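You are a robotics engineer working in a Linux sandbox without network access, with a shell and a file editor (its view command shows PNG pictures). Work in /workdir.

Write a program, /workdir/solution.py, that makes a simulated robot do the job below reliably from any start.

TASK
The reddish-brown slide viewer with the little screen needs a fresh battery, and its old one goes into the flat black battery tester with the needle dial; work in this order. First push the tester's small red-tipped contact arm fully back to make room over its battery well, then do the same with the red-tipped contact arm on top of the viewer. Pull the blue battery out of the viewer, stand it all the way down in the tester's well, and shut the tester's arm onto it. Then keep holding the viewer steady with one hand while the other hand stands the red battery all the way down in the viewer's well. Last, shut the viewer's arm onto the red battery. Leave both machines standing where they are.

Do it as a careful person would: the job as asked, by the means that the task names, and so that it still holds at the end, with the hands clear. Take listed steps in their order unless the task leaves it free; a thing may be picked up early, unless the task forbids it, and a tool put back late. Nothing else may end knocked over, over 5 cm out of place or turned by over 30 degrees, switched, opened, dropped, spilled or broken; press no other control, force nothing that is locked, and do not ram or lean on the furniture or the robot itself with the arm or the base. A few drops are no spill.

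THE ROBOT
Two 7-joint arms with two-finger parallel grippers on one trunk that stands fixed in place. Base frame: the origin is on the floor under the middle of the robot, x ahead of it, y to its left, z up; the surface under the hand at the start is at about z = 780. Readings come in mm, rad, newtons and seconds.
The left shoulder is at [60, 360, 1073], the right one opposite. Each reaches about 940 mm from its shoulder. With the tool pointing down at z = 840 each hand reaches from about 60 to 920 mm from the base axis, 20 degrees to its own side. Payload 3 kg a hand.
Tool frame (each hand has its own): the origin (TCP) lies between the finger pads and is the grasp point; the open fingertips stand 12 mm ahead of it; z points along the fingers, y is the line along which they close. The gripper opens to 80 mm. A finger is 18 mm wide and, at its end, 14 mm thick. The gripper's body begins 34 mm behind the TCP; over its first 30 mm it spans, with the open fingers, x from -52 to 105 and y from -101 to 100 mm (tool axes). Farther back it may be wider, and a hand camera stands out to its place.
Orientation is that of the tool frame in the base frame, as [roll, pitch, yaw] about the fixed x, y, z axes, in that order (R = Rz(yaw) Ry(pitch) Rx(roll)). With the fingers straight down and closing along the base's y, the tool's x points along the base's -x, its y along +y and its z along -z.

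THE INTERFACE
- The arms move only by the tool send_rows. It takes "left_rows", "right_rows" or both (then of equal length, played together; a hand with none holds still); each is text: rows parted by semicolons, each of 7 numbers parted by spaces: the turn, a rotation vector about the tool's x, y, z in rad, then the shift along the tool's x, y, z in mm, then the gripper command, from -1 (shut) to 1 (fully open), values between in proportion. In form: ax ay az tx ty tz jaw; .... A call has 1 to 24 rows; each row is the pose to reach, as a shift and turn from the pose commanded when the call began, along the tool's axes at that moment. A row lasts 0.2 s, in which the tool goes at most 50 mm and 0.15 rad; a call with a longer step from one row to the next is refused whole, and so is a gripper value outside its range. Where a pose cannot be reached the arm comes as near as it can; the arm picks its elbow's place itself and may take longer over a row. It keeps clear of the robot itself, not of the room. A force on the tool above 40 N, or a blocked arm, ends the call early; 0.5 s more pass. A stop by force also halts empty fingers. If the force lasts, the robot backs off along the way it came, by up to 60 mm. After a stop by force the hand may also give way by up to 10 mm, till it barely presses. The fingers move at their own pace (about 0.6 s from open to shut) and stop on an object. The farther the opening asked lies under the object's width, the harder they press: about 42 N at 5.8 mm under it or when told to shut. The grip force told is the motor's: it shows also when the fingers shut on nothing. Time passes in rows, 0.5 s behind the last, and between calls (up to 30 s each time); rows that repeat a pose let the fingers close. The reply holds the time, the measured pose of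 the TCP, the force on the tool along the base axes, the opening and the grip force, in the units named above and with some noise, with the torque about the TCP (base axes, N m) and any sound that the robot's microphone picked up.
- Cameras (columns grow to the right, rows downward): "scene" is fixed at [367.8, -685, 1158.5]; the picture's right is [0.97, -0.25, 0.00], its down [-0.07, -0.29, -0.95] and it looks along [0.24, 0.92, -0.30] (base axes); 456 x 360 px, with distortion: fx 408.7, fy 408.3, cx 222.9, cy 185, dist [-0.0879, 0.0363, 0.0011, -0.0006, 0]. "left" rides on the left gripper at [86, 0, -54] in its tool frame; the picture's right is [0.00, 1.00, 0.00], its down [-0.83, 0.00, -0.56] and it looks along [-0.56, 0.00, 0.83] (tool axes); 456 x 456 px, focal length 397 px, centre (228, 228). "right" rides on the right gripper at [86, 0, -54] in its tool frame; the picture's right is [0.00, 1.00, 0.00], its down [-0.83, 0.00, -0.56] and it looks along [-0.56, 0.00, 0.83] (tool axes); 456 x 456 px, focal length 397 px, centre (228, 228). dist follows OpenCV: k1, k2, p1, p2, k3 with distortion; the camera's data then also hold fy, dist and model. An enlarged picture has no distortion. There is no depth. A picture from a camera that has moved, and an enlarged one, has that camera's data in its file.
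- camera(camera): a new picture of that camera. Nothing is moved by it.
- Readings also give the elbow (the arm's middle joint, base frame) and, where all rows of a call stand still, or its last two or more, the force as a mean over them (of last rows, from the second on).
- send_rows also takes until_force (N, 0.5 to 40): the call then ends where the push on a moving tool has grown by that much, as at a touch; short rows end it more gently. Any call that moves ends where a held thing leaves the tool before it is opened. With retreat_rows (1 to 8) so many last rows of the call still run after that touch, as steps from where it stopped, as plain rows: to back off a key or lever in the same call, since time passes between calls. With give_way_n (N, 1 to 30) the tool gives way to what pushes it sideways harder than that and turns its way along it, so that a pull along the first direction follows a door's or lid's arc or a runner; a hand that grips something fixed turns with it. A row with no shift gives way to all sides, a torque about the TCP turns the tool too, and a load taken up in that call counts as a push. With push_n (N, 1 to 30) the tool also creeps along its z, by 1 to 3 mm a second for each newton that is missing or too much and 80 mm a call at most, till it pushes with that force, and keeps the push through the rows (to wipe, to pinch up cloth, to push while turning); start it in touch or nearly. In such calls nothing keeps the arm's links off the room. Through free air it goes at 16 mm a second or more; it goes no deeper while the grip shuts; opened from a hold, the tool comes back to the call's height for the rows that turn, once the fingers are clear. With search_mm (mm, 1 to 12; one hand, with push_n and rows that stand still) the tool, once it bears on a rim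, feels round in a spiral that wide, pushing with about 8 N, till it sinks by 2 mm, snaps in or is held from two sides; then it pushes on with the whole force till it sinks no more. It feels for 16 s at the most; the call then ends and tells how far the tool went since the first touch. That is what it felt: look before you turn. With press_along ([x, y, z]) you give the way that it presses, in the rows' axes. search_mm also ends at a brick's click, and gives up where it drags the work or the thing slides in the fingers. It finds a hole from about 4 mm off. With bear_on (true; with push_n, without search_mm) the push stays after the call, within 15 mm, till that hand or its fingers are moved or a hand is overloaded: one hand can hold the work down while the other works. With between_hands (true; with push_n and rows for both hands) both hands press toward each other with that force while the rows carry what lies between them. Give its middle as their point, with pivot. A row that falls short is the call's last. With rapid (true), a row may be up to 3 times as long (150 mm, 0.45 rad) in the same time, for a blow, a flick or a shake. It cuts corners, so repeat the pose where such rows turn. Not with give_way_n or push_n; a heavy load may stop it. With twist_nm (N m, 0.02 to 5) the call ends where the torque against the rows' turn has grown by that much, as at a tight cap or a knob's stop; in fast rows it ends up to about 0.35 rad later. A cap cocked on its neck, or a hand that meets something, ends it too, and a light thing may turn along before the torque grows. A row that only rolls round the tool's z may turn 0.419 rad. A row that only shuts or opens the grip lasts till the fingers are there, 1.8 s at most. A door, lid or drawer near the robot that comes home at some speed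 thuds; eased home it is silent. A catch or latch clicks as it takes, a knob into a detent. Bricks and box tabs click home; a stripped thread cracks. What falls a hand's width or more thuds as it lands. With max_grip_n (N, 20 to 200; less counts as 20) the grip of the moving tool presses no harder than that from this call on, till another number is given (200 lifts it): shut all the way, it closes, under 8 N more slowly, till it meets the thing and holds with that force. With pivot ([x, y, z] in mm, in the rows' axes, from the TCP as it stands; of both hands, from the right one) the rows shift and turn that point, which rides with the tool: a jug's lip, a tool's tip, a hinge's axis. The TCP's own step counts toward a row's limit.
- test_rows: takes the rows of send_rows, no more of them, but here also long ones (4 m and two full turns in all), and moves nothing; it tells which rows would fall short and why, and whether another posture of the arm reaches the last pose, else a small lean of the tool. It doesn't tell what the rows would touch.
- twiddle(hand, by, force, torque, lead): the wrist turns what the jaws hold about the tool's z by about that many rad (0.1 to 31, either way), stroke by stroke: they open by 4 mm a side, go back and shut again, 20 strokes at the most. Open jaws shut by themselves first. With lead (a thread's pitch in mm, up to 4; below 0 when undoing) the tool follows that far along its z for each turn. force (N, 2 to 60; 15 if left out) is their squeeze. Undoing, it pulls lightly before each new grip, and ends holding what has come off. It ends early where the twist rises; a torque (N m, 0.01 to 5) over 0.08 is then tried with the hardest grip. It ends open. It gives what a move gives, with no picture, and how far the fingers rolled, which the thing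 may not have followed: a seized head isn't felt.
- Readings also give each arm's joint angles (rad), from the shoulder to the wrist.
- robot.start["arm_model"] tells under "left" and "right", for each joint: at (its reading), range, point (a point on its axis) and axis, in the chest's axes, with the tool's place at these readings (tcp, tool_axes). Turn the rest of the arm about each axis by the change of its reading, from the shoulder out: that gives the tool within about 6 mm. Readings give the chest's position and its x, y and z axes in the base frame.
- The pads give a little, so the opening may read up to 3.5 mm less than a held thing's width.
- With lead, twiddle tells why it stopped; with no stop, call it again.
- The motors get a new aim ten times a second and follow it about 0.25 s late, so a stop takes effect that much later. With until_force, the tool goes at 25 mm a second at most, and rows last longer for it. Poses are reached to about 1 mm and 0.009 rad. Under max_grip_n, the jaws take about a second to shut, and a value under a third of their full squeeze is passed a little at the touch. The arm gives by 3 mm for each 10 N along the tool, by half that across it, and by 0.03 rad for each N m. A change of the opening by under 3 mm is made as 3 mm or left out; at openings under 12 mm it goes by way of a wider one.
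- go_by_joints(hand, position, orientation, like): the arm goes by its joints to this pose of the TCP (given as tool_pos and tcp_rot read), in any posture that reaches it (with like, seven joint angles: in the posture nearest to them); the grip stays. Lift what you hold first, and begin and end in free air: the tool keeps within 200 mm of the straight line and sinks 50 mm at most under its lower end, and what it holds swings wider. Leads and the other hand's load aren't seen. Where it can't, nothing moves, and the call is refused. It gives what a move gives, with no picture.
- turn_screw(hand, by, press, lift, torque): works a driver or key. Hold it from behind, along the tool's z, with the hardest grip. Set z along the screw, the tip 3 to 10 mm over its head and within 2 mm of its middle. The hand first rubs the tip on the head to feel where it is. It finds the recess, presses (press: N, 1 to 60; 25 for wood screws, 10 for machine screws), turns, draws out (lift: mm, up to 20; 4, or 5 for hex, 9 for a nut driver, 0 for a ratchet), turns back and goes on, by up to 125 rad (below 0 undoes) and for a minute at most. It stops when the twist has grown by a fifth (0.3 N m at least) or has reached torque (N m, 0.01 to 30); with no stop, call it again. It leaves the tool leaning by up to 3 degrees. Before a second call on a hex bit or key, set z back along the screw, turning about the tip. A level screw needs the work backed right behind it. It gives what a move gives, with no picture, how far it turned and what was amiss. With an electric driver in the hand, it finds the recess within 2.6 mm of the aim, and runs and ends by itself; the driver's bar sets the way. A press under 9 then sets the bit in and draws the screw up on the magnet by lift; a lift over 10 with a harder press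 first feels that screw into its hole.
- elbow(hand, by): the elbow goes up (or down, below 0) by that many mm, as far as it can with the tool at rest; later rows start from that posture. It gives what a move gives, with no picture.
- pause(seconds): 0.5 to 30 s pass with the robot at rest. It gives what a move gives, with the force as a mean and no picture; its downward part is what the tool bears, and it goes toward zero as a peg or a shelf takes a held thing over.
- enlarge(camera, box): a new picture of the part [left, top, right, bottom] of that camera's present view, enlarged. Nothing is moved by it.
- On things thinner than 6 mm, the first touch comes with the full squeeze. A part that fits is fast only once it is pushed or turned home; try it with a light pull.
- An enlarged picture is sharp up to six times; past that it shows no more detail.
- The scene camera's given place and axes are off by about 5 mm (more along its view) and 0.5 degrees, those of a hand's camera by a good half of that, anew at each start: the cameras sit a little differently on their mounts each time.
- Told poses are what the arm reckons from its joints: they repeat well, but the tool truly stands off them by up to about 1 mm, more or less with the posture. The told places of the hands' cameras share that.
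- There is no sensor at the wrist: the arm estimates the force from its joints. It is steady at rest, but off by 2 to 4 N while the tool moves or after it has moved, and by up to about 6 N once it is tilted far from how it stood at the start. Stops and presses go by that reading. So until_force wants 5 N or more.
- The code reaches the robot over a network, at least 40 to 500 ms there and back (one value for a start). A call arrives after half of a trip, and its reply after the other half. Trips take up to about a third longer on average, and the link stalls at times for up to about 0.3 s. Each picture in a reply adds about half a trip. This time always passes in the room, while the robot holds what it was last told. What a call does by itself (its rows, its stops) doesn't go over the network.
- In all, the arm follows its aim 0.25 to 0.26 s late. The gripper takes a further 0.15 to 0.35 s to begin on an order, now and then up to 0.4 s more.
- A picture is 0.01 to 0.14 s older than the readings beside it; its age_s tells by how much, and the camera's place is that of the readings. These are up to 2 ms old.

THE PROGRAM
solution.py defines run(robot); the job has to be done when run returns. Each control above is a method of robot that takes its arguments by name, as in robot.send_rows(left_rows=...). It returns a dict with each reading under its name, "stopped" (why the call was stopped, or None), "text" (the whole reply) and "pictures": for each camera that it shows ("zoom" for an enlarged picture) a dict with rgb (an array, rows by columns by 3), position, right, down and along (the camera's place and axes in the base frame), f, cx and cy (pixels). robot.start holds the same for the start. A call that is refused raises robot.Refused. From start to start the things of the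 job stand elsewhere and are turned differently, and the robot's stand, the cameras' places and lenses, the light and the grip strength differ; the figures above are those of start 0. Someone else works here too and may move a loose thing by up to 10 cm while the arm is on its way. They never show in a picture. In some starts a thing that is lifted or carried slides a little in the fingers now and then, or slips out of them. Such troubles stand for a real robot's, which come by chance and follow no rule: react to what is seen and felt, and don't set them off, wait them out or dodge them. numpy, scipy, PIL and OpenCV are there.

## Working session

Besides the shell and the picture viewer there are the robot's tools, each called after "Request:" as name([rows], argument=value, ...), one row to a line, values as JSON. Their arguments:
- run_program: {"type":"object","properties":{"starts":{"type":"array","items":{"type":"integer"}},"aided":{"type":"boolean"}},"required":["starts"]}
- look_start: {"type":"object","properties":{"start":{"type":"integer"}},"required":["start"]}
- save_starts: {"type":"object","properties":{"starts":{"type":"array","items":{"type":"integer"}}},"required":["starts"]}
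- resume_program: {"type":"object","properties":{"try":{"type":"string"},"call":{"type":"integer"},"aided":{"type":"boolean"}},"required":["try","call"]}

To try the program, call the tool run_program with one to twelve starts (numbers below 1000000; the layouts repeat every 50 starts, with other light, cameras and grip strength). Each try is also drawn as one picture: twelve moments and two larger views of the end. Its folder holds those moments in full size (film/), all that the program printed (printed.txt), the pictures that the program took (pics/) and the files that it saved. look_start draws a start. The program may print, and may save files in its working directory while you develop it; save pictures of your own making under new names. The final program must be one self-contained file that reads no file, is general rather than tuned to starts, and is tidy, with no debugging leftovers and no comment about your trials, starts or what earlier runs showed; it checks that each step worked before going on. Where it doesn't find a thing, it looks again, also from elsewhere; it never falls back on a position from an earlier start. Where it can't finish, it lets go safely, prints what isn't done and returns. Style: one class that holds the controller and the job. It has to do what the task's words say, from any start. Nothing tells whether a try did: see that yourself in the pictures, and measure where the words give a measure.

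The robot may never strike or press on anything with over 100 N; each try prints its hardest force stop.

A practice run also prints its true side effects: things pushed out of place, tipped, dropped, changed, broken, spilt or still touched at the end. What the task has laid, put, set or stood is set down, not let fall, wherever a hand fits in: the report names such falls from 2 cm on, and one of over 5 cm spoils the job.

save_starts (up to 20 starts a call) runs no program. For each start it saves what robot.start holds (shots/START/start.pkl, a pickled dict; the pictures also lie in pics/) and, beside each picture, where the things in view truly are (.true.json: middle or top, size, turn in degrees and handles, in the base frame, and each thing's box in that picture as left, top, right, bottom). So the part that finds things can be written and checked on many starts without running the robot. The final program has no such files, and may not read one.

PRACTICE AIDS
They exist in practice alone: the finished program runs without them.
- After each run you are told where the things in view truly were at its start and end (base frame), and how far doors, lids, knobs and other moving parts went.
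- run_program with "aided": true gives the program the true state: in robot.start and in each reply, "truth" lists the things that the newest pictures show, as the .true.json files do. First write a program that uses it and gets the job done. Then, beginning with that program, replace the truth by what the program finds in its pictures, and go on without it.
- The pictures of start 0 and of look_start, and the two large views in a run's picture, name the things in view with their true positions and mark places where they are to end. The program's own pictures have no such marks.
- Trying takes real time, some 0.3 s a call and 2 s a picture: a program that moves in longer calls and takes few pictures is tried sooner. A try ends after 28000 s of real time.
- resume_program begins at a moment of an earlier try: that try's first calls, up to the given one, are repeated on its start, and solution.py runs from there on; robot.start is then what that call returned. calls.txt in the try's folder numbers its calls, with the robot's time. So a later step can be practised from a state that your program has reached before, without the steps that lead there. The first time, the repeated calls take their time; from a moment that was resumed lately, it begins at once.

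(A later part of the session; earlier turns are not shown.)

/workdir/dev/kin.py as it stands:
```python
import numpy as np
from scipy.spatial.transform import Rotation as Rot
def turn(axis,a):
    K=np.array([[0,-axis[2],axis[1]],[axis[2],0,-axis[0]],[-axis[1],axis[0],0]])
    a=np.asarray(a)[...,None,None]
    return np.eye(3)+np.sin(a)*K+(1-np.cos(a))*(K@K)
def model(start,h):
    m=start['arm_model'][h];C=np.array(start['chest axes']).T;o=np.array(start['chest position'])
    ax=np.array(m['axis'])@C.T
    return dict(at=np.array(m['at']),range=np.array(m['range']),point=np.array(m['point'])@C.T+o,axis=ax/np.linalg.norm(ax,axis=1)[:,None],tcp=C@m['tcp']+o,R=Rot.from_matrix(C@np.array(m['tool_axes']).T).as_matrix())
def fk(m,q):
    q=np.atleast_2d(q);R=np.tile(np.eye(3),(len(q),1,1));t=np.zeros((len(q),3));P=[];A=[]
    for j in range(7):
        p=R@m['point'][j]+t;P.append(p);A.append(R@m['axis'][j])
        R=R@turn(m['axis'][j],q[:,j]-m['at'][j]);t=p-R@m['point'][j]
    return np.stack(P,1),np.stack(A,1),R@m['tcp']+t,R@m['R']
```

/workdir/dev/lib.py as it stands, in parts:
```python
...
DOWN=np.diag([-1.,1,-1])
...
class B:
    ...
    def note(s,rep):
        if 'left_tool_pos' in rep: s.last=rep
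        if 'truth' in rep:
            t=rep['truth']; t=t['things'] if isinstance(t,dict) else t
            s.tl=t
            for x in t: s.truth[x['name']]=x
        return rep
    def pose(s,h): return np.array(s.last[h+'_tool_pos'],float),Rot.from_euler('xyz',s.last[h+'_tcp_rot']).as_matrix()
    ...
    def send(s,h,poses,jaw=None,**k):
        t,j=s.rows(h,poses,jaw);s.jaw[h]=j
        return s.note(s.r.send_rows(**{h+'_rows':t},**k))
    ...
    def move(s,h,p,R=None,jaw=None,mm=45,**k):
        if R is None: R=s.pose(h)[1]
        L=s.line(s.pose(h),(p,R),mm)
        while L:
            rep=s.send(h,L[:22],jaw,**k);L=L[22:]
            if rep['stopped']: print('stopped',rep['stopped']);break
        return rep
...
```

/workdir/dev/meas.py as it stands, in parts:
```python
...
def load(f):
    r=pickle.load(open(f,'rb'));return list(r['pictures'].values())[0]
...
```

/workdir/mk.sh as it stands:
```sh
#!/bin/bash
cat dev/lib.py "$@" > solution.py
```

View /workdir/pics/a.png

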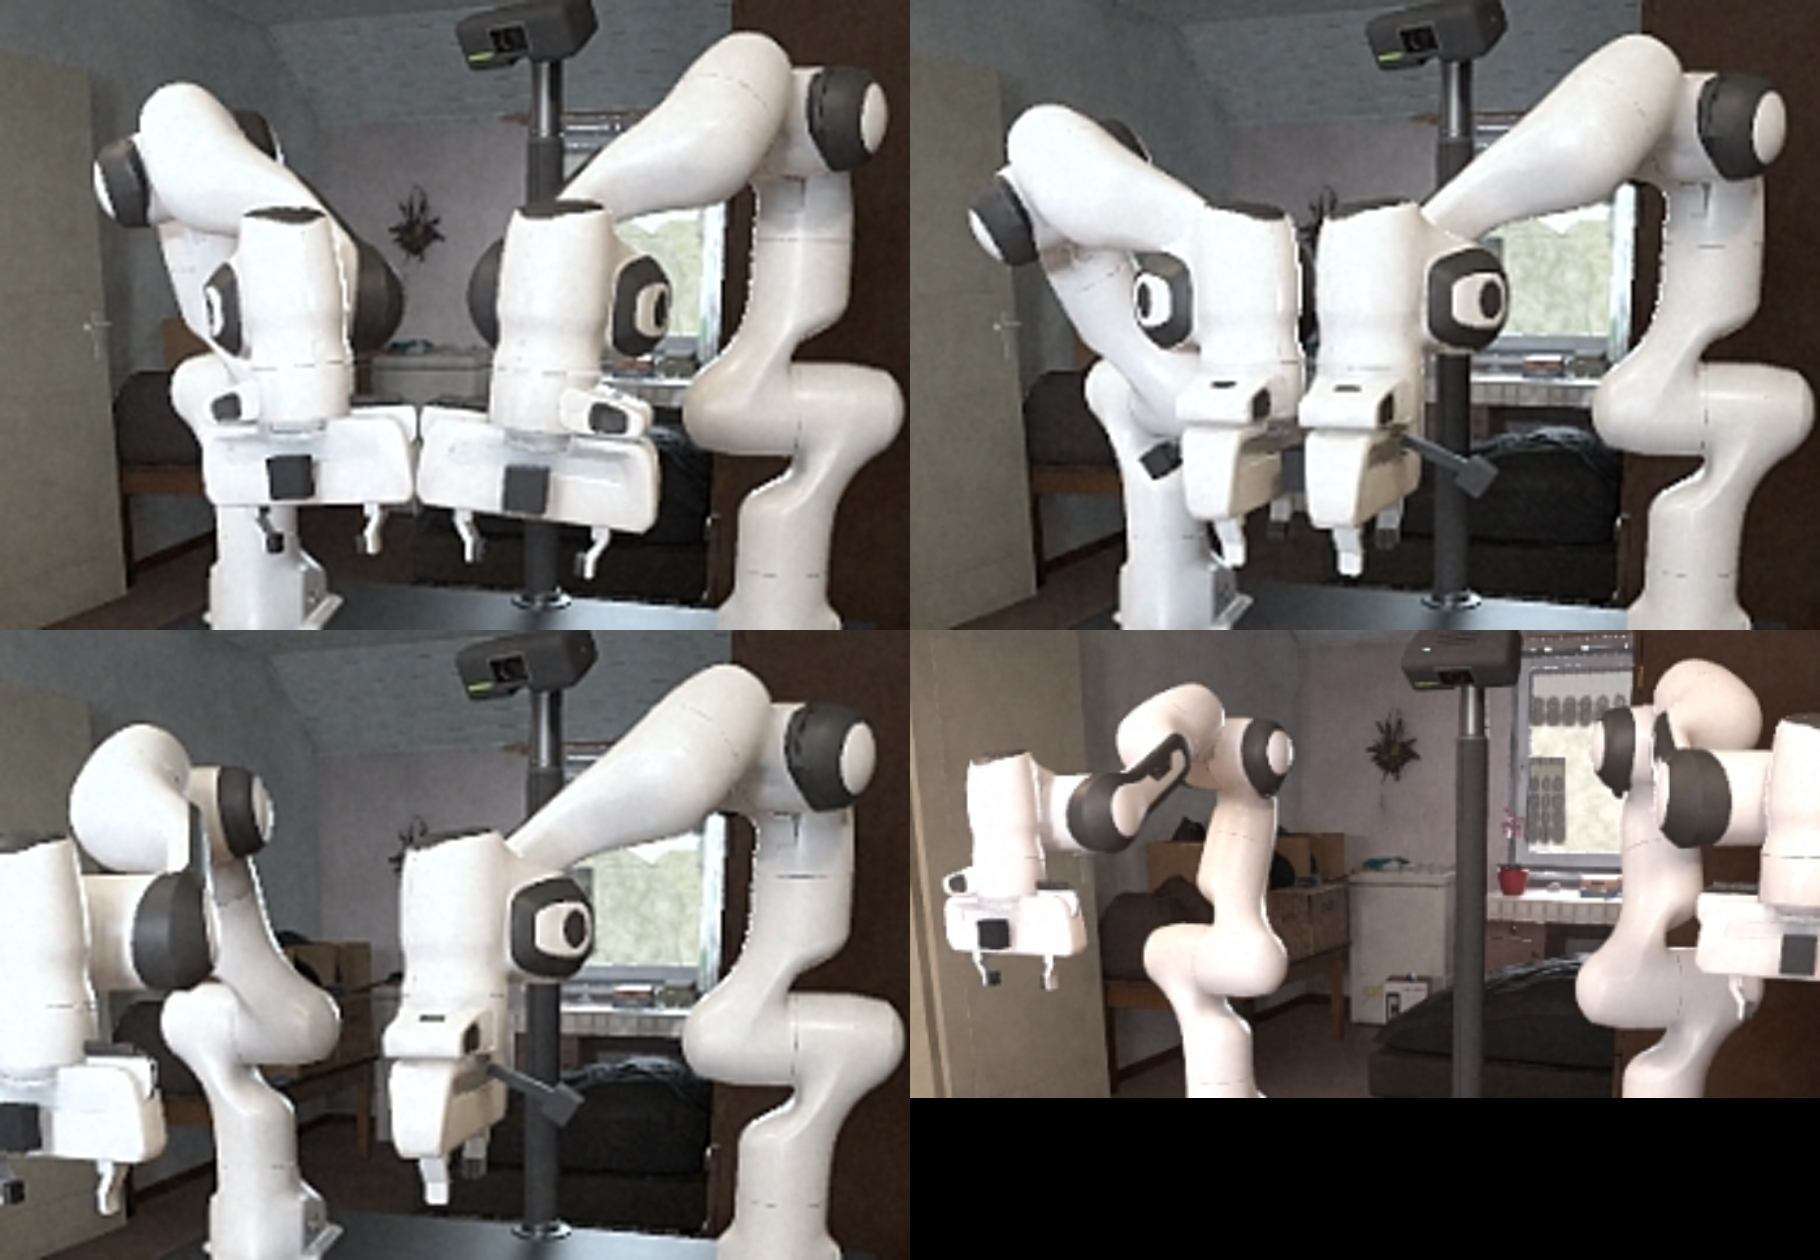

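```bash
mkdir -p /workdir/src; cd /workdir; cat > dev/layouts.py <<'E'
import json,pickle,numpy as np
def layout(s):
    st=pickle.load(open(f'/workdir/shots/{s}/start.pkl','rb'))
    d=json.load(open(f'/workdir/shots/{s}/pics/000_scene.true.json'))['things']
    g=lambda n:[t for t in d if t['name']==n]
    vw=g('viewer battery well')[0];tw=(g('tester well') or [dict(top=[585,140,795],yaw=-90)])[0]
    red=[b for b in g('battery')][1]['centre']
    return st,dict(viewer=(vw['top'][0],vw['top'][1],np.radians(vw['yaw'])),tester=(tw['top'][0],tw['top'][1],np.radians(tw['yaw'])),red=red[:2])
E
cat > dev/plan0.py <<'E'
import sys,time,itertools;sys.path.insert(0,'dev')
from kin import *
from layouts import layout
UP=np.array([0,0,1.])
def attitude(heading,lean,spin):
    a=np.stack(np.broadcast_arrays(heading,np.pi+lean,spin+np.pi),-1)
    return Rot.from_euler('ZYZ',a.reshape(-1,3)).as_matrix().reshape(a.shape[:-1]+(3,3))
def solve(m,side,P,R,q=None,iters=25):
    lo,hi=m['range'][:,0]+.1,m['range'][:,1]-.1;lo[3]=.62
    if q is None:
        d=P-m['point'][0];q=np.tile([0,.4,0,1.7,0,1.,0],(len(P),1));q[:,0]=-side*np.arctan2(d[:,1],d[:,0])
        _,A,_,R0=fk(m,q);M=R0.transpose(0,2,1)@R
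        s=np.arctan2(M[:,1,0]-M[:,0,1],M[:,0,0]+M[:,1,1])*np.sum(A[:,6]*R0[:,:,2],1);mid=(lo[6]+hi[6])/2
        q[:,6]=(s-mid+np.pi)%(2*np.pi)+mid-np.pi
    for i in range(iters):
        q=np.clip(q,lo,hi);Pj,A,t,R0=fk(m,q)
        e=np.hstack([(P-t)/300,Rot.from_matrix(R@R0.transpose(0,2,1),).as_rotvec()])
        if i==iters-1:break
        J=np.concatenate([np.cross(A,t[:,None]-Pj)/300,A],2)
        dq=(J@np.linalg.solve(J.transpose(0,2,1)@J+.002*np.eye(6),e[...,None]))[...,0]
        q=q+dq*np.minimum(1,.4/(np.abs(dq).max(1,keepdims=True)+1e-9))
    return q,np.abs(e).max(1)<.002
def spheres(m,s,q,w):
    P,A,t,R=fk(m,q)
    H=[(0,k*(w/2+7),3,11) for k in(-1,1)]+[(0,k*(w/2+14),-20,14) for k in(-1,1)]
    H+=[(0,y,z,24) for y in np.linspace(-82,82,7) for z in(-54,-84)]
    H+=[(-37,0,-57,22),(-37,0,-72,22),(52,0,-80,14),(92,0,-64,27),(0,0,-120,46),(0,0,-160,50),(0,0,-200,52),(0,0,-245,52),(0,s*62,-122,30),(0,-s*76,-118,28)]
    H=np.array(H,float)
    C=np.einsum('nij,kj->nki',R,H[:,:3])+t[:,None]
    sh,up,el,wr=P[:,0],P[:,2],P[:,3],P[:,4]
    fa=-s*A[:,4];side=-s*A[:,5]
    L=[(wr,62),(wr+side*45,62),(wr+side*92,60)]
    L+=[(wr-fa*70+side*80,48),(wr-fa*130+side*65,48),(wr-fa*190+side*35,55),(wr-fa*250,62),(wr-fa*310,65),(wr-fa*370,65),(el+A[:,3]*50,66),(el-A[:,3]*50,66)]
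    L+=[(sh+(up-sh)*k,70) for k in(.3,.6,.9)]
    return np.concatenate([C,np.stack([p for p,r in L],1)],1),np.r_[H[:,3],[r for p,r in L]]
def gap(Ca,ra,Cb,rb):
    a=(Ca-[600,0,900]).astype('f4');b=(Cb-[600,0,900]).astype('f4').reshape(-1,3)
    d=(a*a).sum(-1)[...,None]+(b*b).sum(-1)-2*a@b.T
    return ((np.sqrt(np.maximum(d,0))-np.resize(rb,len(b)).astype('f4')).min(-1)-ra).min(-1)
BOX=dict(viewer=(-105,23,-60,25,70),tester=(-105,25,-45,35,40))
def Rz(a): return Rot.from_euler('z',a).as_matrix()
def boxgap(C,r,pose,lo,hi):
    L=(C-[pose[0],pose[1],780])@Rz(pose[2])
    return (np.linalg.norm(np.maximum(np.maximum(np.array(lo)-L,L-np.array(hi)),0),axis=-1)-r).min(-1)
def room(C,r,lay,name,own_arm):
    g=[]
    for n in BOX:
        b=BOX[n];g.append(boxgap(C,r,lay[n],(b[0],b[2],0),(b[1],b[3],b[4]+(8 if n=='tester' and n!=name else 0))))
        if n!=name or own_arm: g.append(boxgap(C,r,lay[n],(-13,-24,0),(13,32,b[4]+70)))
    g.append(boxgap(C,r,(*lay['red'],0),(-13,-13,0),(13,13,50)))
    dx=C[...,0]-lay[name][0]
    g.append((C[...,2]-r-780-np.interp(dx,[30,60,130,330],[15,75,75,275])).min(-1))
    return np.min(g,0)
def table(st,lay,name,verbose=False):
    x,y,yaw=lay[name];F=Rz(yaw);o=np.array([x,y,780.]);top=BOX[name][4];floor=top-25
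    out=[]
    for w,h in(('right','left'),('left','right')):
        mw,mh=model(st,w),model(st,h);sw=1 if w=='left' else -1
        pts=[(X,Y) for X in(-88,-70,-52,-30,-10,8) for Y in (-46,-30,-14,12) if X<-40 or Y<-40] if name=='viewer' else [(X,Y) for X in(-88,-70,-52) for Y in(5,20)]
        G=np.array([(*p,hd,ln,sp) for p in pts for hd in np.radians(np.arange(0,360,20)) for ln in np.radians([10,25,40,55,65]) for sp in(0,np.pi)])
        R=attitude(G[:,2],G[:,3],G[:,4]);P=o+np.c_[G[:,:2],np.full(len(G),top)]@F.T
        P=P-R[:,:,2]*12+R[:,:,0]*9*np.sign(R[:,2:,0])
        q,ok=solve(mh,-sw,P,R);q2,ok2=solve(mh,-sw,P+UP*50,R,q,8);ok&=ok2
        C,r=spheres(mh,-sw,q,0);C2,_=spheres(mh,-sw,q2,0)
        env=room(C[:,4:],r[4:],lay,name,True);ok&=env>4
        G,C,C2,q=G[ok],C[ok],C2[ok],q[ok]
        if not len(G):continue
        b=BOX[name];ratio=np.min([(G[:,0]-b[0])/-b[0],(b[3]-G[:,1])/(b[3]+16),(G[:,1]-b[2])/(-16-b[2])],0)
        HC=np.concatenate([C,C2],1);Hr=np.r_[r,r]
        O=np.array([(np.radians(f),np.radians(l),sp) for f in(0,-20,20) for l,sp in((0,np.pi),(12,np.pi),(24,np.pi),(36,np.pi),(18,0),(30,0))])
        R=attitude(yaw-np.pi/2+O[:,0],O[:,1],O[:,2])
        keys=np.array([(0,0,floor+44),(0,0,floor+150),(0,-24,floor+55),(0,48,floor+92)])@F.T+o
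        q=None;okw=np.ones(len(O),bool);WC=[]
        for k in keys:
            q,k_ok=solve(mw,sw,np.tile(k,(len(O),1)),R,q);okw&=k_ok;C,r=spheres(mw,sw,q,36);WC.append(C);okw&=room(C[:,4:],r[4:],lay,name,False)>4
        WC=np.concatenate(WC,1)
        for i in np.flatnonzero(okw):
            g=gap(HC,Hr,WC[i],r);sc=np.minimum(g,25)+np.minimum(ratio,.45)*30-G[:,3]*3
            j=sc.argmax();out.append((w,*np.degrees(O[i]).round(),round(float(g[j]),1),round(sc[j],1),G[j,:2],np.degrees(G[j,2:]).round(),ratio[j].round(2)))
    return sorted(out,key=lambda o:-o[5])
if __name__=='__main__':
    print(attitude(np.pi,0,0).round(2),attitude(np.pi,.3,0).round(2))
    for s in range(int(sys.argv[1]),int(sys.argv[2])):
        st,lay=layout(s);t0=time.time()
        T={n:table(st,lay,n) for n in('tester','viewer')}
        print(s,np.round(lay['viewer'][:2]),np.degrees(lay['viewer'][2]).round(),'%.1fs'%(time.time()-t0))
        for n in T:
            good=[o for o in T[n] if o[4]>15]
            print('   ',n,len(good),'phi0',[' '.join(map(str,o)) for o in T[n] if o[1]==0][:1],'common',sorted({(o[0][0],int(o[2]),int(o[3])) for o in good}&{(o[0][0],int(o[2]),int(o[3])) for o in T['tester'] if o[4]>15}) if n=='viewer' else '')
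E
export OMP_NUM_THREADS=1; (python3 dev/plan0.py 0 20 > /tmp/p0.txt &  python3 dev/plan0.py 20 40 > /tmp/p1.txt; wait); cat /tmp/p0.txt /tmp/p1.txt | cut -c1-260
```

```text
[[-1.  0. -0.]
 [-0.  1.  0.]
 [ 0.  0. -1.]] [[-0.96  0.    0.3 ]
 [-0.    1.   -0.  ]
 [-0.3  -0.   -0.96]]
0 [637. -78.] -111.0 2.1s
    tester 0 phi0 ['right 0.0 0.0 180.0 -37.4 -26.0 [-52.   5.] [140.  40. 180.] 0.5'] common 
    viewer 0 phi0 ['right 0.0 0.0 180.0 -19.9 -13.8 [-52. -46.] [180.  65. 180.] 0.32'] common []
1 [ 440. -312.] -155.0 2.0s
    tester 0 phi0 ['right 0.0 0.0 180.0 -37.4 -26.0 [-52.   5.] [140.  40. 180.] 0.5'] common 
    viewer 0 phi0 ['right 0.0 0.0 180.0 -2.9 3.2 [-70. -46.] [100.  65. 180.] 0.32'] common []
2 [ 654. -360.] -116.0 1.6s
    tester 0 phi0 ['left 0.0 0.0 180.0 -24.6 -23.2 [-88.   5.] [140.  65. 180.] 0.16'] common 
    viewer 1 phi0 ['right 0.0 0.0 180.0 -6.2 -0.0 [-70. -46.] [120.  65. 180.] 0.32'] common []
3 [ 621. -176.] 180.0 1.6s
    tester 0 phi0 ['right 0.0 0.0 180.0 -37.4 -26.0 [-52.   5.] [140.  40. 180.] 0.5'] common 
    viewer 0 phi0 ['right 0.0 0.0 180.0 -15.8 -9.7 [-30. -46.] [ 80.  65. 180.] 0.32'] common []
4 [646. -25.] 62.0 2.1s
    tester 0 phi0 ['right 0.0 0.0 180.0 -37.4 -26.0 [-52.   5.] [140.  40. 180.] 0.5'] common 
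    viewer 1 phi0 ['left 0.0 0.0 180.0 -1.6 -0.1 [-88. -46.] [300.  65. 180.] 0.16'] common []
5 [ 633. -284.] 152.0 1.5s
    tester 0 phi0 ['right 0.0 0.0 180.0 -37.4 -26.0 [-52.   5.] [140.  40. 180.] 0.5'] common 
    viewer 0 phi0 ['right 0.0 0.0 180.0 -24.8 -18.6 [  8. -46.] [ 80.  65. 180.] 0.32'] common []
6 [ 534. -337.] -124.0 2.1s
    tester 0 phi0 ['right 0.0 0.0 180.0 -37.4 -26.0 [-52.   5.] [140.  40. 180.] 0.5'] common 
    viewer 1 phi0 ['right 0.0 0.0 180.0 -2.8 -1.3 [-88. -46.] [100.  65. 180.] 0.16'] common []
7 [ 691. -147.] -130.0 2.0s
    tester 0 phi0 [] common 
    viewer 1 phi0 ['right 0.0 0.0 180.0 -3.3 2.8 [-70. -46.] [120.  65. 180.] 0.32'] common []
8 [669. -20.] -153.0 1.9s
    tester 0 phi0 ['right 0.0 0.0 180.0 -37.4 -26.0 [-52.   5.] [140.  40. 180.] 0.5'] common 
    viewer 1 phi0 ['right 0.0 0.0 180.0 -5.2 1.0 [-52. -46.] [100.  65. 180.] 0.32'] common []
9 [ 533. -110.] 90.0 2.1s
    tester 0 phi0 ['left 0.0 0.0 180.0 -24.6 -23.2 [-88.   5.] [140.  65. 180.] 0.16'] common 
    viewer 0 phi0 ['left 0.0 18.0 0.0 -11.0 -9.5 [-88.  12.] [280.  65. 180.] 0.16'] common []
10 [ 417. -203.] 122.0 2.0s
    tester 0 phi0 ['right 0.0 0.0 180.0 -37.4 -26.0 [-52.   5.] [140.  40. 180.] 0.5'] common 
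    viewer 0 phi0 ['left 0.0 36.0 180.0 -25.0 -17.5 [-70.  12.] [240.  40.   0.] 0.32'] common []
11 [ 458. -110.] 169.0 1.9s
    tester 0 phi0 ['right 0.0 0.0 180.0 -37.4 -26.0 [-52.   5.] [140.  40. 180.] 0.5'] common 
    viewer 0 phi0 ['right 0.0 0.0 180.0 -25.0 -18.3 [-52. -46.] [100.  55. 180.] 0.32'] common []
12 [ 678. -161.] 35.0 1.6s
    tester 0 phi0 ['right 0.0 36.0 180.0 -30.6 -27.1 [-88.  20.] [80. 25.  0.] 0.16'] common 
    viewer 0 phi0 ['right 0.0 24.0 180.0 -14.3 -12.8 [-88.  12.] [220.  65. 180.] 0.16'] common []
13 [478. -58.] -165.0 1.7s
    tester 0 phi0 ['right 0.0 0.0 180.0 -37.4 -26.0 [-52.   5.] [140.  40. 180.] 0.5'] common 
    viewer 0 phi0 ['right 0.0 0.0 180.0 -3.7 2.4 [-52. -46.] [100.  65. 180.] 0.32'] common []
14 [ 605. -143.] -173.0 1.8s
    tester 0 phi0 ['right 0.0 0.0 180.0 -37.4 -26.0 [-52.   5.] [140.  40. 180.] 0.5'] common 
    viewer 0 phi0 ['right 0.0 0.0 180.0 -14.6 -8.4 [-30. -46.] [ 80.  65. 180.] 0.32'] common []
15 [ 705. -299.] 3.0 1.6s
    tester 0 phi0 ['right 0.0 0.0 180.0 -37.4 -26.0 [-52.   5.] [140.  40. 180.] 0.5'] common 
    viewer 0 phi0 ['right 0.0 24.0 180.0 -15.7 -14.2 [-88.  12.] [180.  65. 180.] 0.16'] common []
16 [ 501. -173.] 96.0 2.0s
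    tester 0 phi0 ['right 0.0 0.0 180.0 -37.4 -26.0 [-52.   5.] [140.  40. 180.] 0.5'] common 
    viewer 0 phi0 ['left 0.0 18.0 0.0 -12.2 -10.7 [-88.  12.] [280.  65. 180.] 0.16'] common []
17 [660. -55.] 171.0 1.6s
    tester 0 phi0 ['right 0.0 36.0 180.0 -32.3 -28.7 [-88.  20.] [80. 25.  0.] 0.16'] common 
    viewer 0 phi0 ['right 0.0 0.0 180.0 -19.0 -12.9 [-52. -46.] [100.  65. 180.] 0.32'] common []
18 [ 600. -372.] -31.0 1.6s
    tester 0 phi0 ['left 0.0 0.0 180.0 -24.6 -23.2 [-88.   5.] [140.  65. 180.] 0.16'] common 
    viewer 0 phi0 ['right 0.0 24.0 180.0 -13.3 -11.8 [-88.  12.] [160.  65. 180.] 0.16'] common []
19 [ 809. -139.] -83.0 1.9s
    tester 0 phi0 ['right 0.0 0.0 180.0 -37.4 -26.0 [-52.   5.] [140.  40. 180.] 0.5'] common 
    viewer 0 phi0 ['right 0.0 24.0 180.0 -13.7 -12.2 [-88. -46.] [100.  65. 180.] 0.16'] common []
[[-1.  0. -0.]
 [-0.  1.  0.]
 [ 0.  0. -1.]] [[-0.96  0.    0.3 ]
 [-0.    1.   -0.  ]
 [-0.3  -0.   -0.96]]
20 [785. -36.] -94.0 2.0s
    tester 0 phi0 ['right 0.0 0.0 180.0 -37.4 -26.0 [-52.   5.] [140.  40. 180.] 0.5'] common 
    viewer 0 phi0 ['right 0.0 12.0 180.0 -12.7 -11.2 [-88.  12.] [ 80.  65. 180.] 0.16'] common []
21 [699. -85.] 101.0 1.5s
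    tester 0 phi0 ['left 0.0 0.0 180.0 -24.6 -23.2 [-88.   5.] [140.  65. 180.] 0.16'] common 
    viewer 0 phi0 ['left 0.0 0.0 180.0 -16.9 -15.4 [-88.  12.] [260.  65. 180.] 0.16'] common []
22 [ 711. -140.] 104.0 1.5s
    tester 0 phi0 ['right 0.0 0.0 180.0 -37.4 -26.0 [-52.   5.] [140.  40. 180.] 0.5'] common 
    viewer 0 phi0 ['right 0.0 18.0 0.0 -33.9 -27.2 [-52.  12.] [200.  55. 180.] 0.32'] common []
23 [ 657. -115.] -129.0 2.2s
    tester 0 phi0 ['right 0.0 0.0 180.0 -37.4 -26.0 [-52.   5.] [140.  40. 180.] 0.5'] common 
    viewer 0 phi0 ['right 0.0 0.0 180.0 -19.6 -9.5 [-52. -30.] [120.  65. 180.] 0.5'] common []
24 [ 725. -150.] 139.0 1.4s
    tester 0 phi0 ['right 0.0 0.0 180.0 -37.4 -26.0 [-52.   5.] [140.  40. 180.] 0.5'] common 
    viewer 0 phi0 ['right 0.0 0.0 180.0 -25.0 -18.8 [  8. -46.] [ 80.  65. 180.] 0.32'] common []
25 [741. -51.] -85.0 2.5s
    tester 0 phi0 ['right 0.0 0.0 180.0 -37.4 -26.0 [-52.   5.] [140.  40. 180.] 0.5'] common 
    viewer 0 phi0 ['right 0.0 0.0 180.0 -17.5 -7.4 [-52. -30.] [180.  65. 180.] 0.5'] common []
26 [ 577. -219.] -48.0 2.4s
    tester 0 phi0 ['right 0.0 0.0 180.0 -37.4 -26.0 [-52.   5.] [140.  40. 180.] 0.5'] common 
    viewer 0 phi0 ['right 0.0 24.0 180.0 -14.7 -13.2 [-88.  12.] [160.  65. 180.] 0.16'] common []
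27 [ 586. -273.] 180.0 1.6s
    tester 0 phi0 ['left 0.0 0.0 180.0 -24.6 -23.2 [-88.   5.] [140.  65. 180.] 0.16'] common 
    viewer 0 phi0 ['right 0.0 0.0 180.0 -15.8 -9.7 [-30. -46.] [ 80.  65. 180.] 0.32'] common []
28 [ 584. -353.] 157.0 1.5s
    tester 0 phi0 ['left 0.0 0.0 180.0 -24.6 -23.2 [-88.   5.] [140.  65. 180.] 0.16'] common 
    viewer 0 phi0 ['right 0.0 0.0 180.0 -24.9 -18.7 [  8. -46.] [ 80.  65. 180.] 0.32'] common []
29 [ 478. -291.] 162.0 1.6s
    tester 0 phi0 ['right 0.0 0.0 180.0 -37.4 -26.0 [-52.   5.] [140.  40. 180.] 0.5'] common 
    viewer 0 phi0 ['right 0.0 0.0 180.0 -24.9 -18.7 [  8. -46.] [100.  65. 180.] 0.32'] common []
30 [ 436. -163.] -177.0 1.8s
    tester 0 phi0 ['right 0.0 0.0 180.0 -37.4 -26.0 [-52.   5.] [140.  40. 180.] 0.5'] common 
    viewer 0 phi0 ['right 0.0 0.0 180.0 -15.2 -9.1 [-30. -46.] [ 80.  65. 180.] 0.32'] common []
31 [ 714. -211.] -102.0 2.0s
    tester 0 phi0 ['right 0.0 0.0 180.0 -37.4 -26.0 [-52.   5.] [140.  40. 180.] 0.5'] common 
    viewer 0 phi0 ['right 0.0 0.0 180.0 -3.0 -1.5 [-88. -46.] [120.  65. 180.] 0.16'] common []
32 [616. -33.] 157.0 1.7s
    tester 0 phi0 ['right 0.0 0.0 180.0 -37.4 -26.0 [-52.   5.] [140.  40. 180.] 0.5'] common 
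    viewer 0 phi0 ['right 0.0 36.0 180.0 -25.0 -18.9 [-52.  12.] [240.  65. 180.] 0.32'] common []
33 [ 718. -212.] 15.0 1.5s
    tester 0 phi0 ['right 0.0 0.0 180.0 -37.4 -26.0 [-52.   5.] [140.  40. 180.] 0.5'] common 
    viewer 0 phi0 ['right 0.0 24.0 180.0 -14.3 -12.8 [-88.  12.] [200.  65. 180.] 0.16'] common []
34 [492. -59.] 116.0 1.9s
    tester 0 phi0 ['right 0.0 0.0 180.0 -37.4 -26.0 [-52.   5.] [140.  40. 180.] 0.5'] common 
    viewer 0 phi0 ['left 0.0 12.0 180.0 -16.6 -15.1 [-88.  12.] [280.  65. 180.] 0.16'] common []
35 [ 815. -114.] -69.0 2.1s
    tester 0 phi0 ['right 0.0 0.0 180.0 -37.4 -26.0 [-52.   5.] [140.  40. 180.] 0.5'] common 
    viewer 0 phi0 ['right 0.0 12.0 180.0 -13.4 -12.0 [-88.  12.] [100.  65. 180.] 0.16'] common []
36 [561.  15.] 31.0 2.3s
    tester 0 phi0 [] common 
    viewer 1 phi0 ['left 0.0 0.0 180.0 -2.1 4.0 [-70. -46.] [300.  65. 180.] 0.32'] common []
37 [ 634. -204.] 166.0 1.7s
    tester 0 phi0 ['right 0.0 0.0 180.0 -37.4 -26.0 [-52.   5.] [140.  40. 180.] 0.5'] common 
    viewer 0 phi0 ['right 0.0 0.0 180.0 -25.2 -19.1 [  8. -46.] [ 80.  65. 180.] 0.32'] common []
38 [ 608. -131.] 154.0 1.8s
    tester 0 phi0 ['left 0.0 0.0 180.0 -24.6 -23.2 [-88.   5.] [140.  65. 180.] 0.16'] common 
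    viewer 0 phi0 ['left 0.0 36.0 180.0 -25.2 -19.1 [-52.  12.] [240.  65. 180.] 0.32'] common []
39 [ 769. -148.] 68.0 1.4s
    tester 0 phi0 ['right 0.0 0.0 180.0 -37.4 -26.0 [-52.   5.] [140.  40. 180.] 0.5'] common 
    viewer 0 phi0 ['right 0.0 12.0 180.0 -31.9 -25.3 [-70. -14.] [180.  65. 180.] 0.33'] common []
```

```bash
cd /workdir; cat > dev/ex5.py <<'E'
def attitude(heading,lean,spin):
    return Rot.from_euler('ZYZ',[heading,np.pi+lean,spin+np.pi]).as_matrix()
def run(robot):
    b=B(robot);Z=np.array([0,0,1.])
    def T(): b.note(robot.camera(camera='scene'))
    def info(names): return [(b.truth[n].get('now'),b.truth[n]['centre'],b.truth[n].get('yaw'),b.truth[n].get('tilt')) for n in names]
    # posture test
    if 0:
        pass
    for arm,body,well in (('tester contact arm','battery tester','tester well'),('viewer contact arm','slide viewer','viewer battery well')):
        b.move('left',[450,350,1100],DOWN,jaw=-1);b.move('right',[450,-350,1100],DOWN,jaw=-1)
        w=np.array(b.truth[well]['top']);yaw=np.radians(b.truth[well]['yaw']);F=Rz(yaw);X,Y=F[:,0],F[:,1]
        piv=w+Y*20.3+Z*50
        R=attitude(yaw+np.pi,np.radians(25),0);c=w+Z*25-X*72+Y*(12 if 'tester' in arm else -22)
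        P=c-R[:,2]*12+R[:,0]*9*np.sign(R[2,0])
        b.move('left',P+Z*120,R);b.move('left',P+Z*8);f0=np.array(b.send('left',[b.pose('left')]*3)['left_wrist_force'])
        r=b.send('left',[b.pose('left')]*8,push_n=18,bear_on=True,press_along=list(R.T@-Z));print(r['text'].split('\n')[-3:],r['left_tool_pos'],P,r['left_wrist_force'],f0)
        R=attitude(yaw,np.radians(50),np.pi)
        # point on the finger's upper post-side edge, 7 mm from its end
        e=R[:,2]*5+R[:,0]*9+Y*14
        def at(a,rad=39,off=0): a=np.radians(a);return piv+(-Y*np.cos(a)+Z*np.sin(a))*rad+(Y*np.sin(a)+Z*np.cos(a))*off+X*8
        p0=at(0,37,-3.5)-e
        b.move('right',p0+X*25+Z*100,R);b.move('right',p0+X*25);b.move('right',p0,mm=8)
        f0=np.array(b.send('right',[b.pose('right')]*4)['right_wrist_force']);print('f0',f0,b.pose('right')[0]-p0)
        b.note(robot.camera(camera='right'))
        for a0,a1 in ((0,5),(5,10),(10,20),(20,40),(40,60),(60,80),(80,95),(95,103)):
            r=b.send('right',[(at(a,37)-e,R) for a in np.linspace(a0,a1,4)[1:]]+[(at(a1,37)-e,R)]*4)
            f=F.T@(np.array(r['right_wrist_force'])-f0);a=np.radians(a1)
            print(a1,'f',f.round(1),'tan',round(-f[1]*np.sin(a)-f[2]*np.cos(a),1),'err',(F.T@(b.pose('right')[0]-at(a1,37)+e)).round(1),'L',r['left_wrist_force'],r['stopped'],[l for l in r['text'].split('\n') if 'sound' in l.lower() or 'click' in l])
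            if a1 in(20,60,103): b.note(robot.camera(camera='right'));print(info([arm,body]))
        b.move('right',b.pose('right')[0]-Y*10);b.move('right',b.pose('right')[0]+Z*80);b.move('left',b.pose('left')[0]+Z*80)
        b.note(robot.camera(camera='right'));print(info([arm,body]))
E
./mk.sh dev/ex5.py
```

```text
(no output)
```

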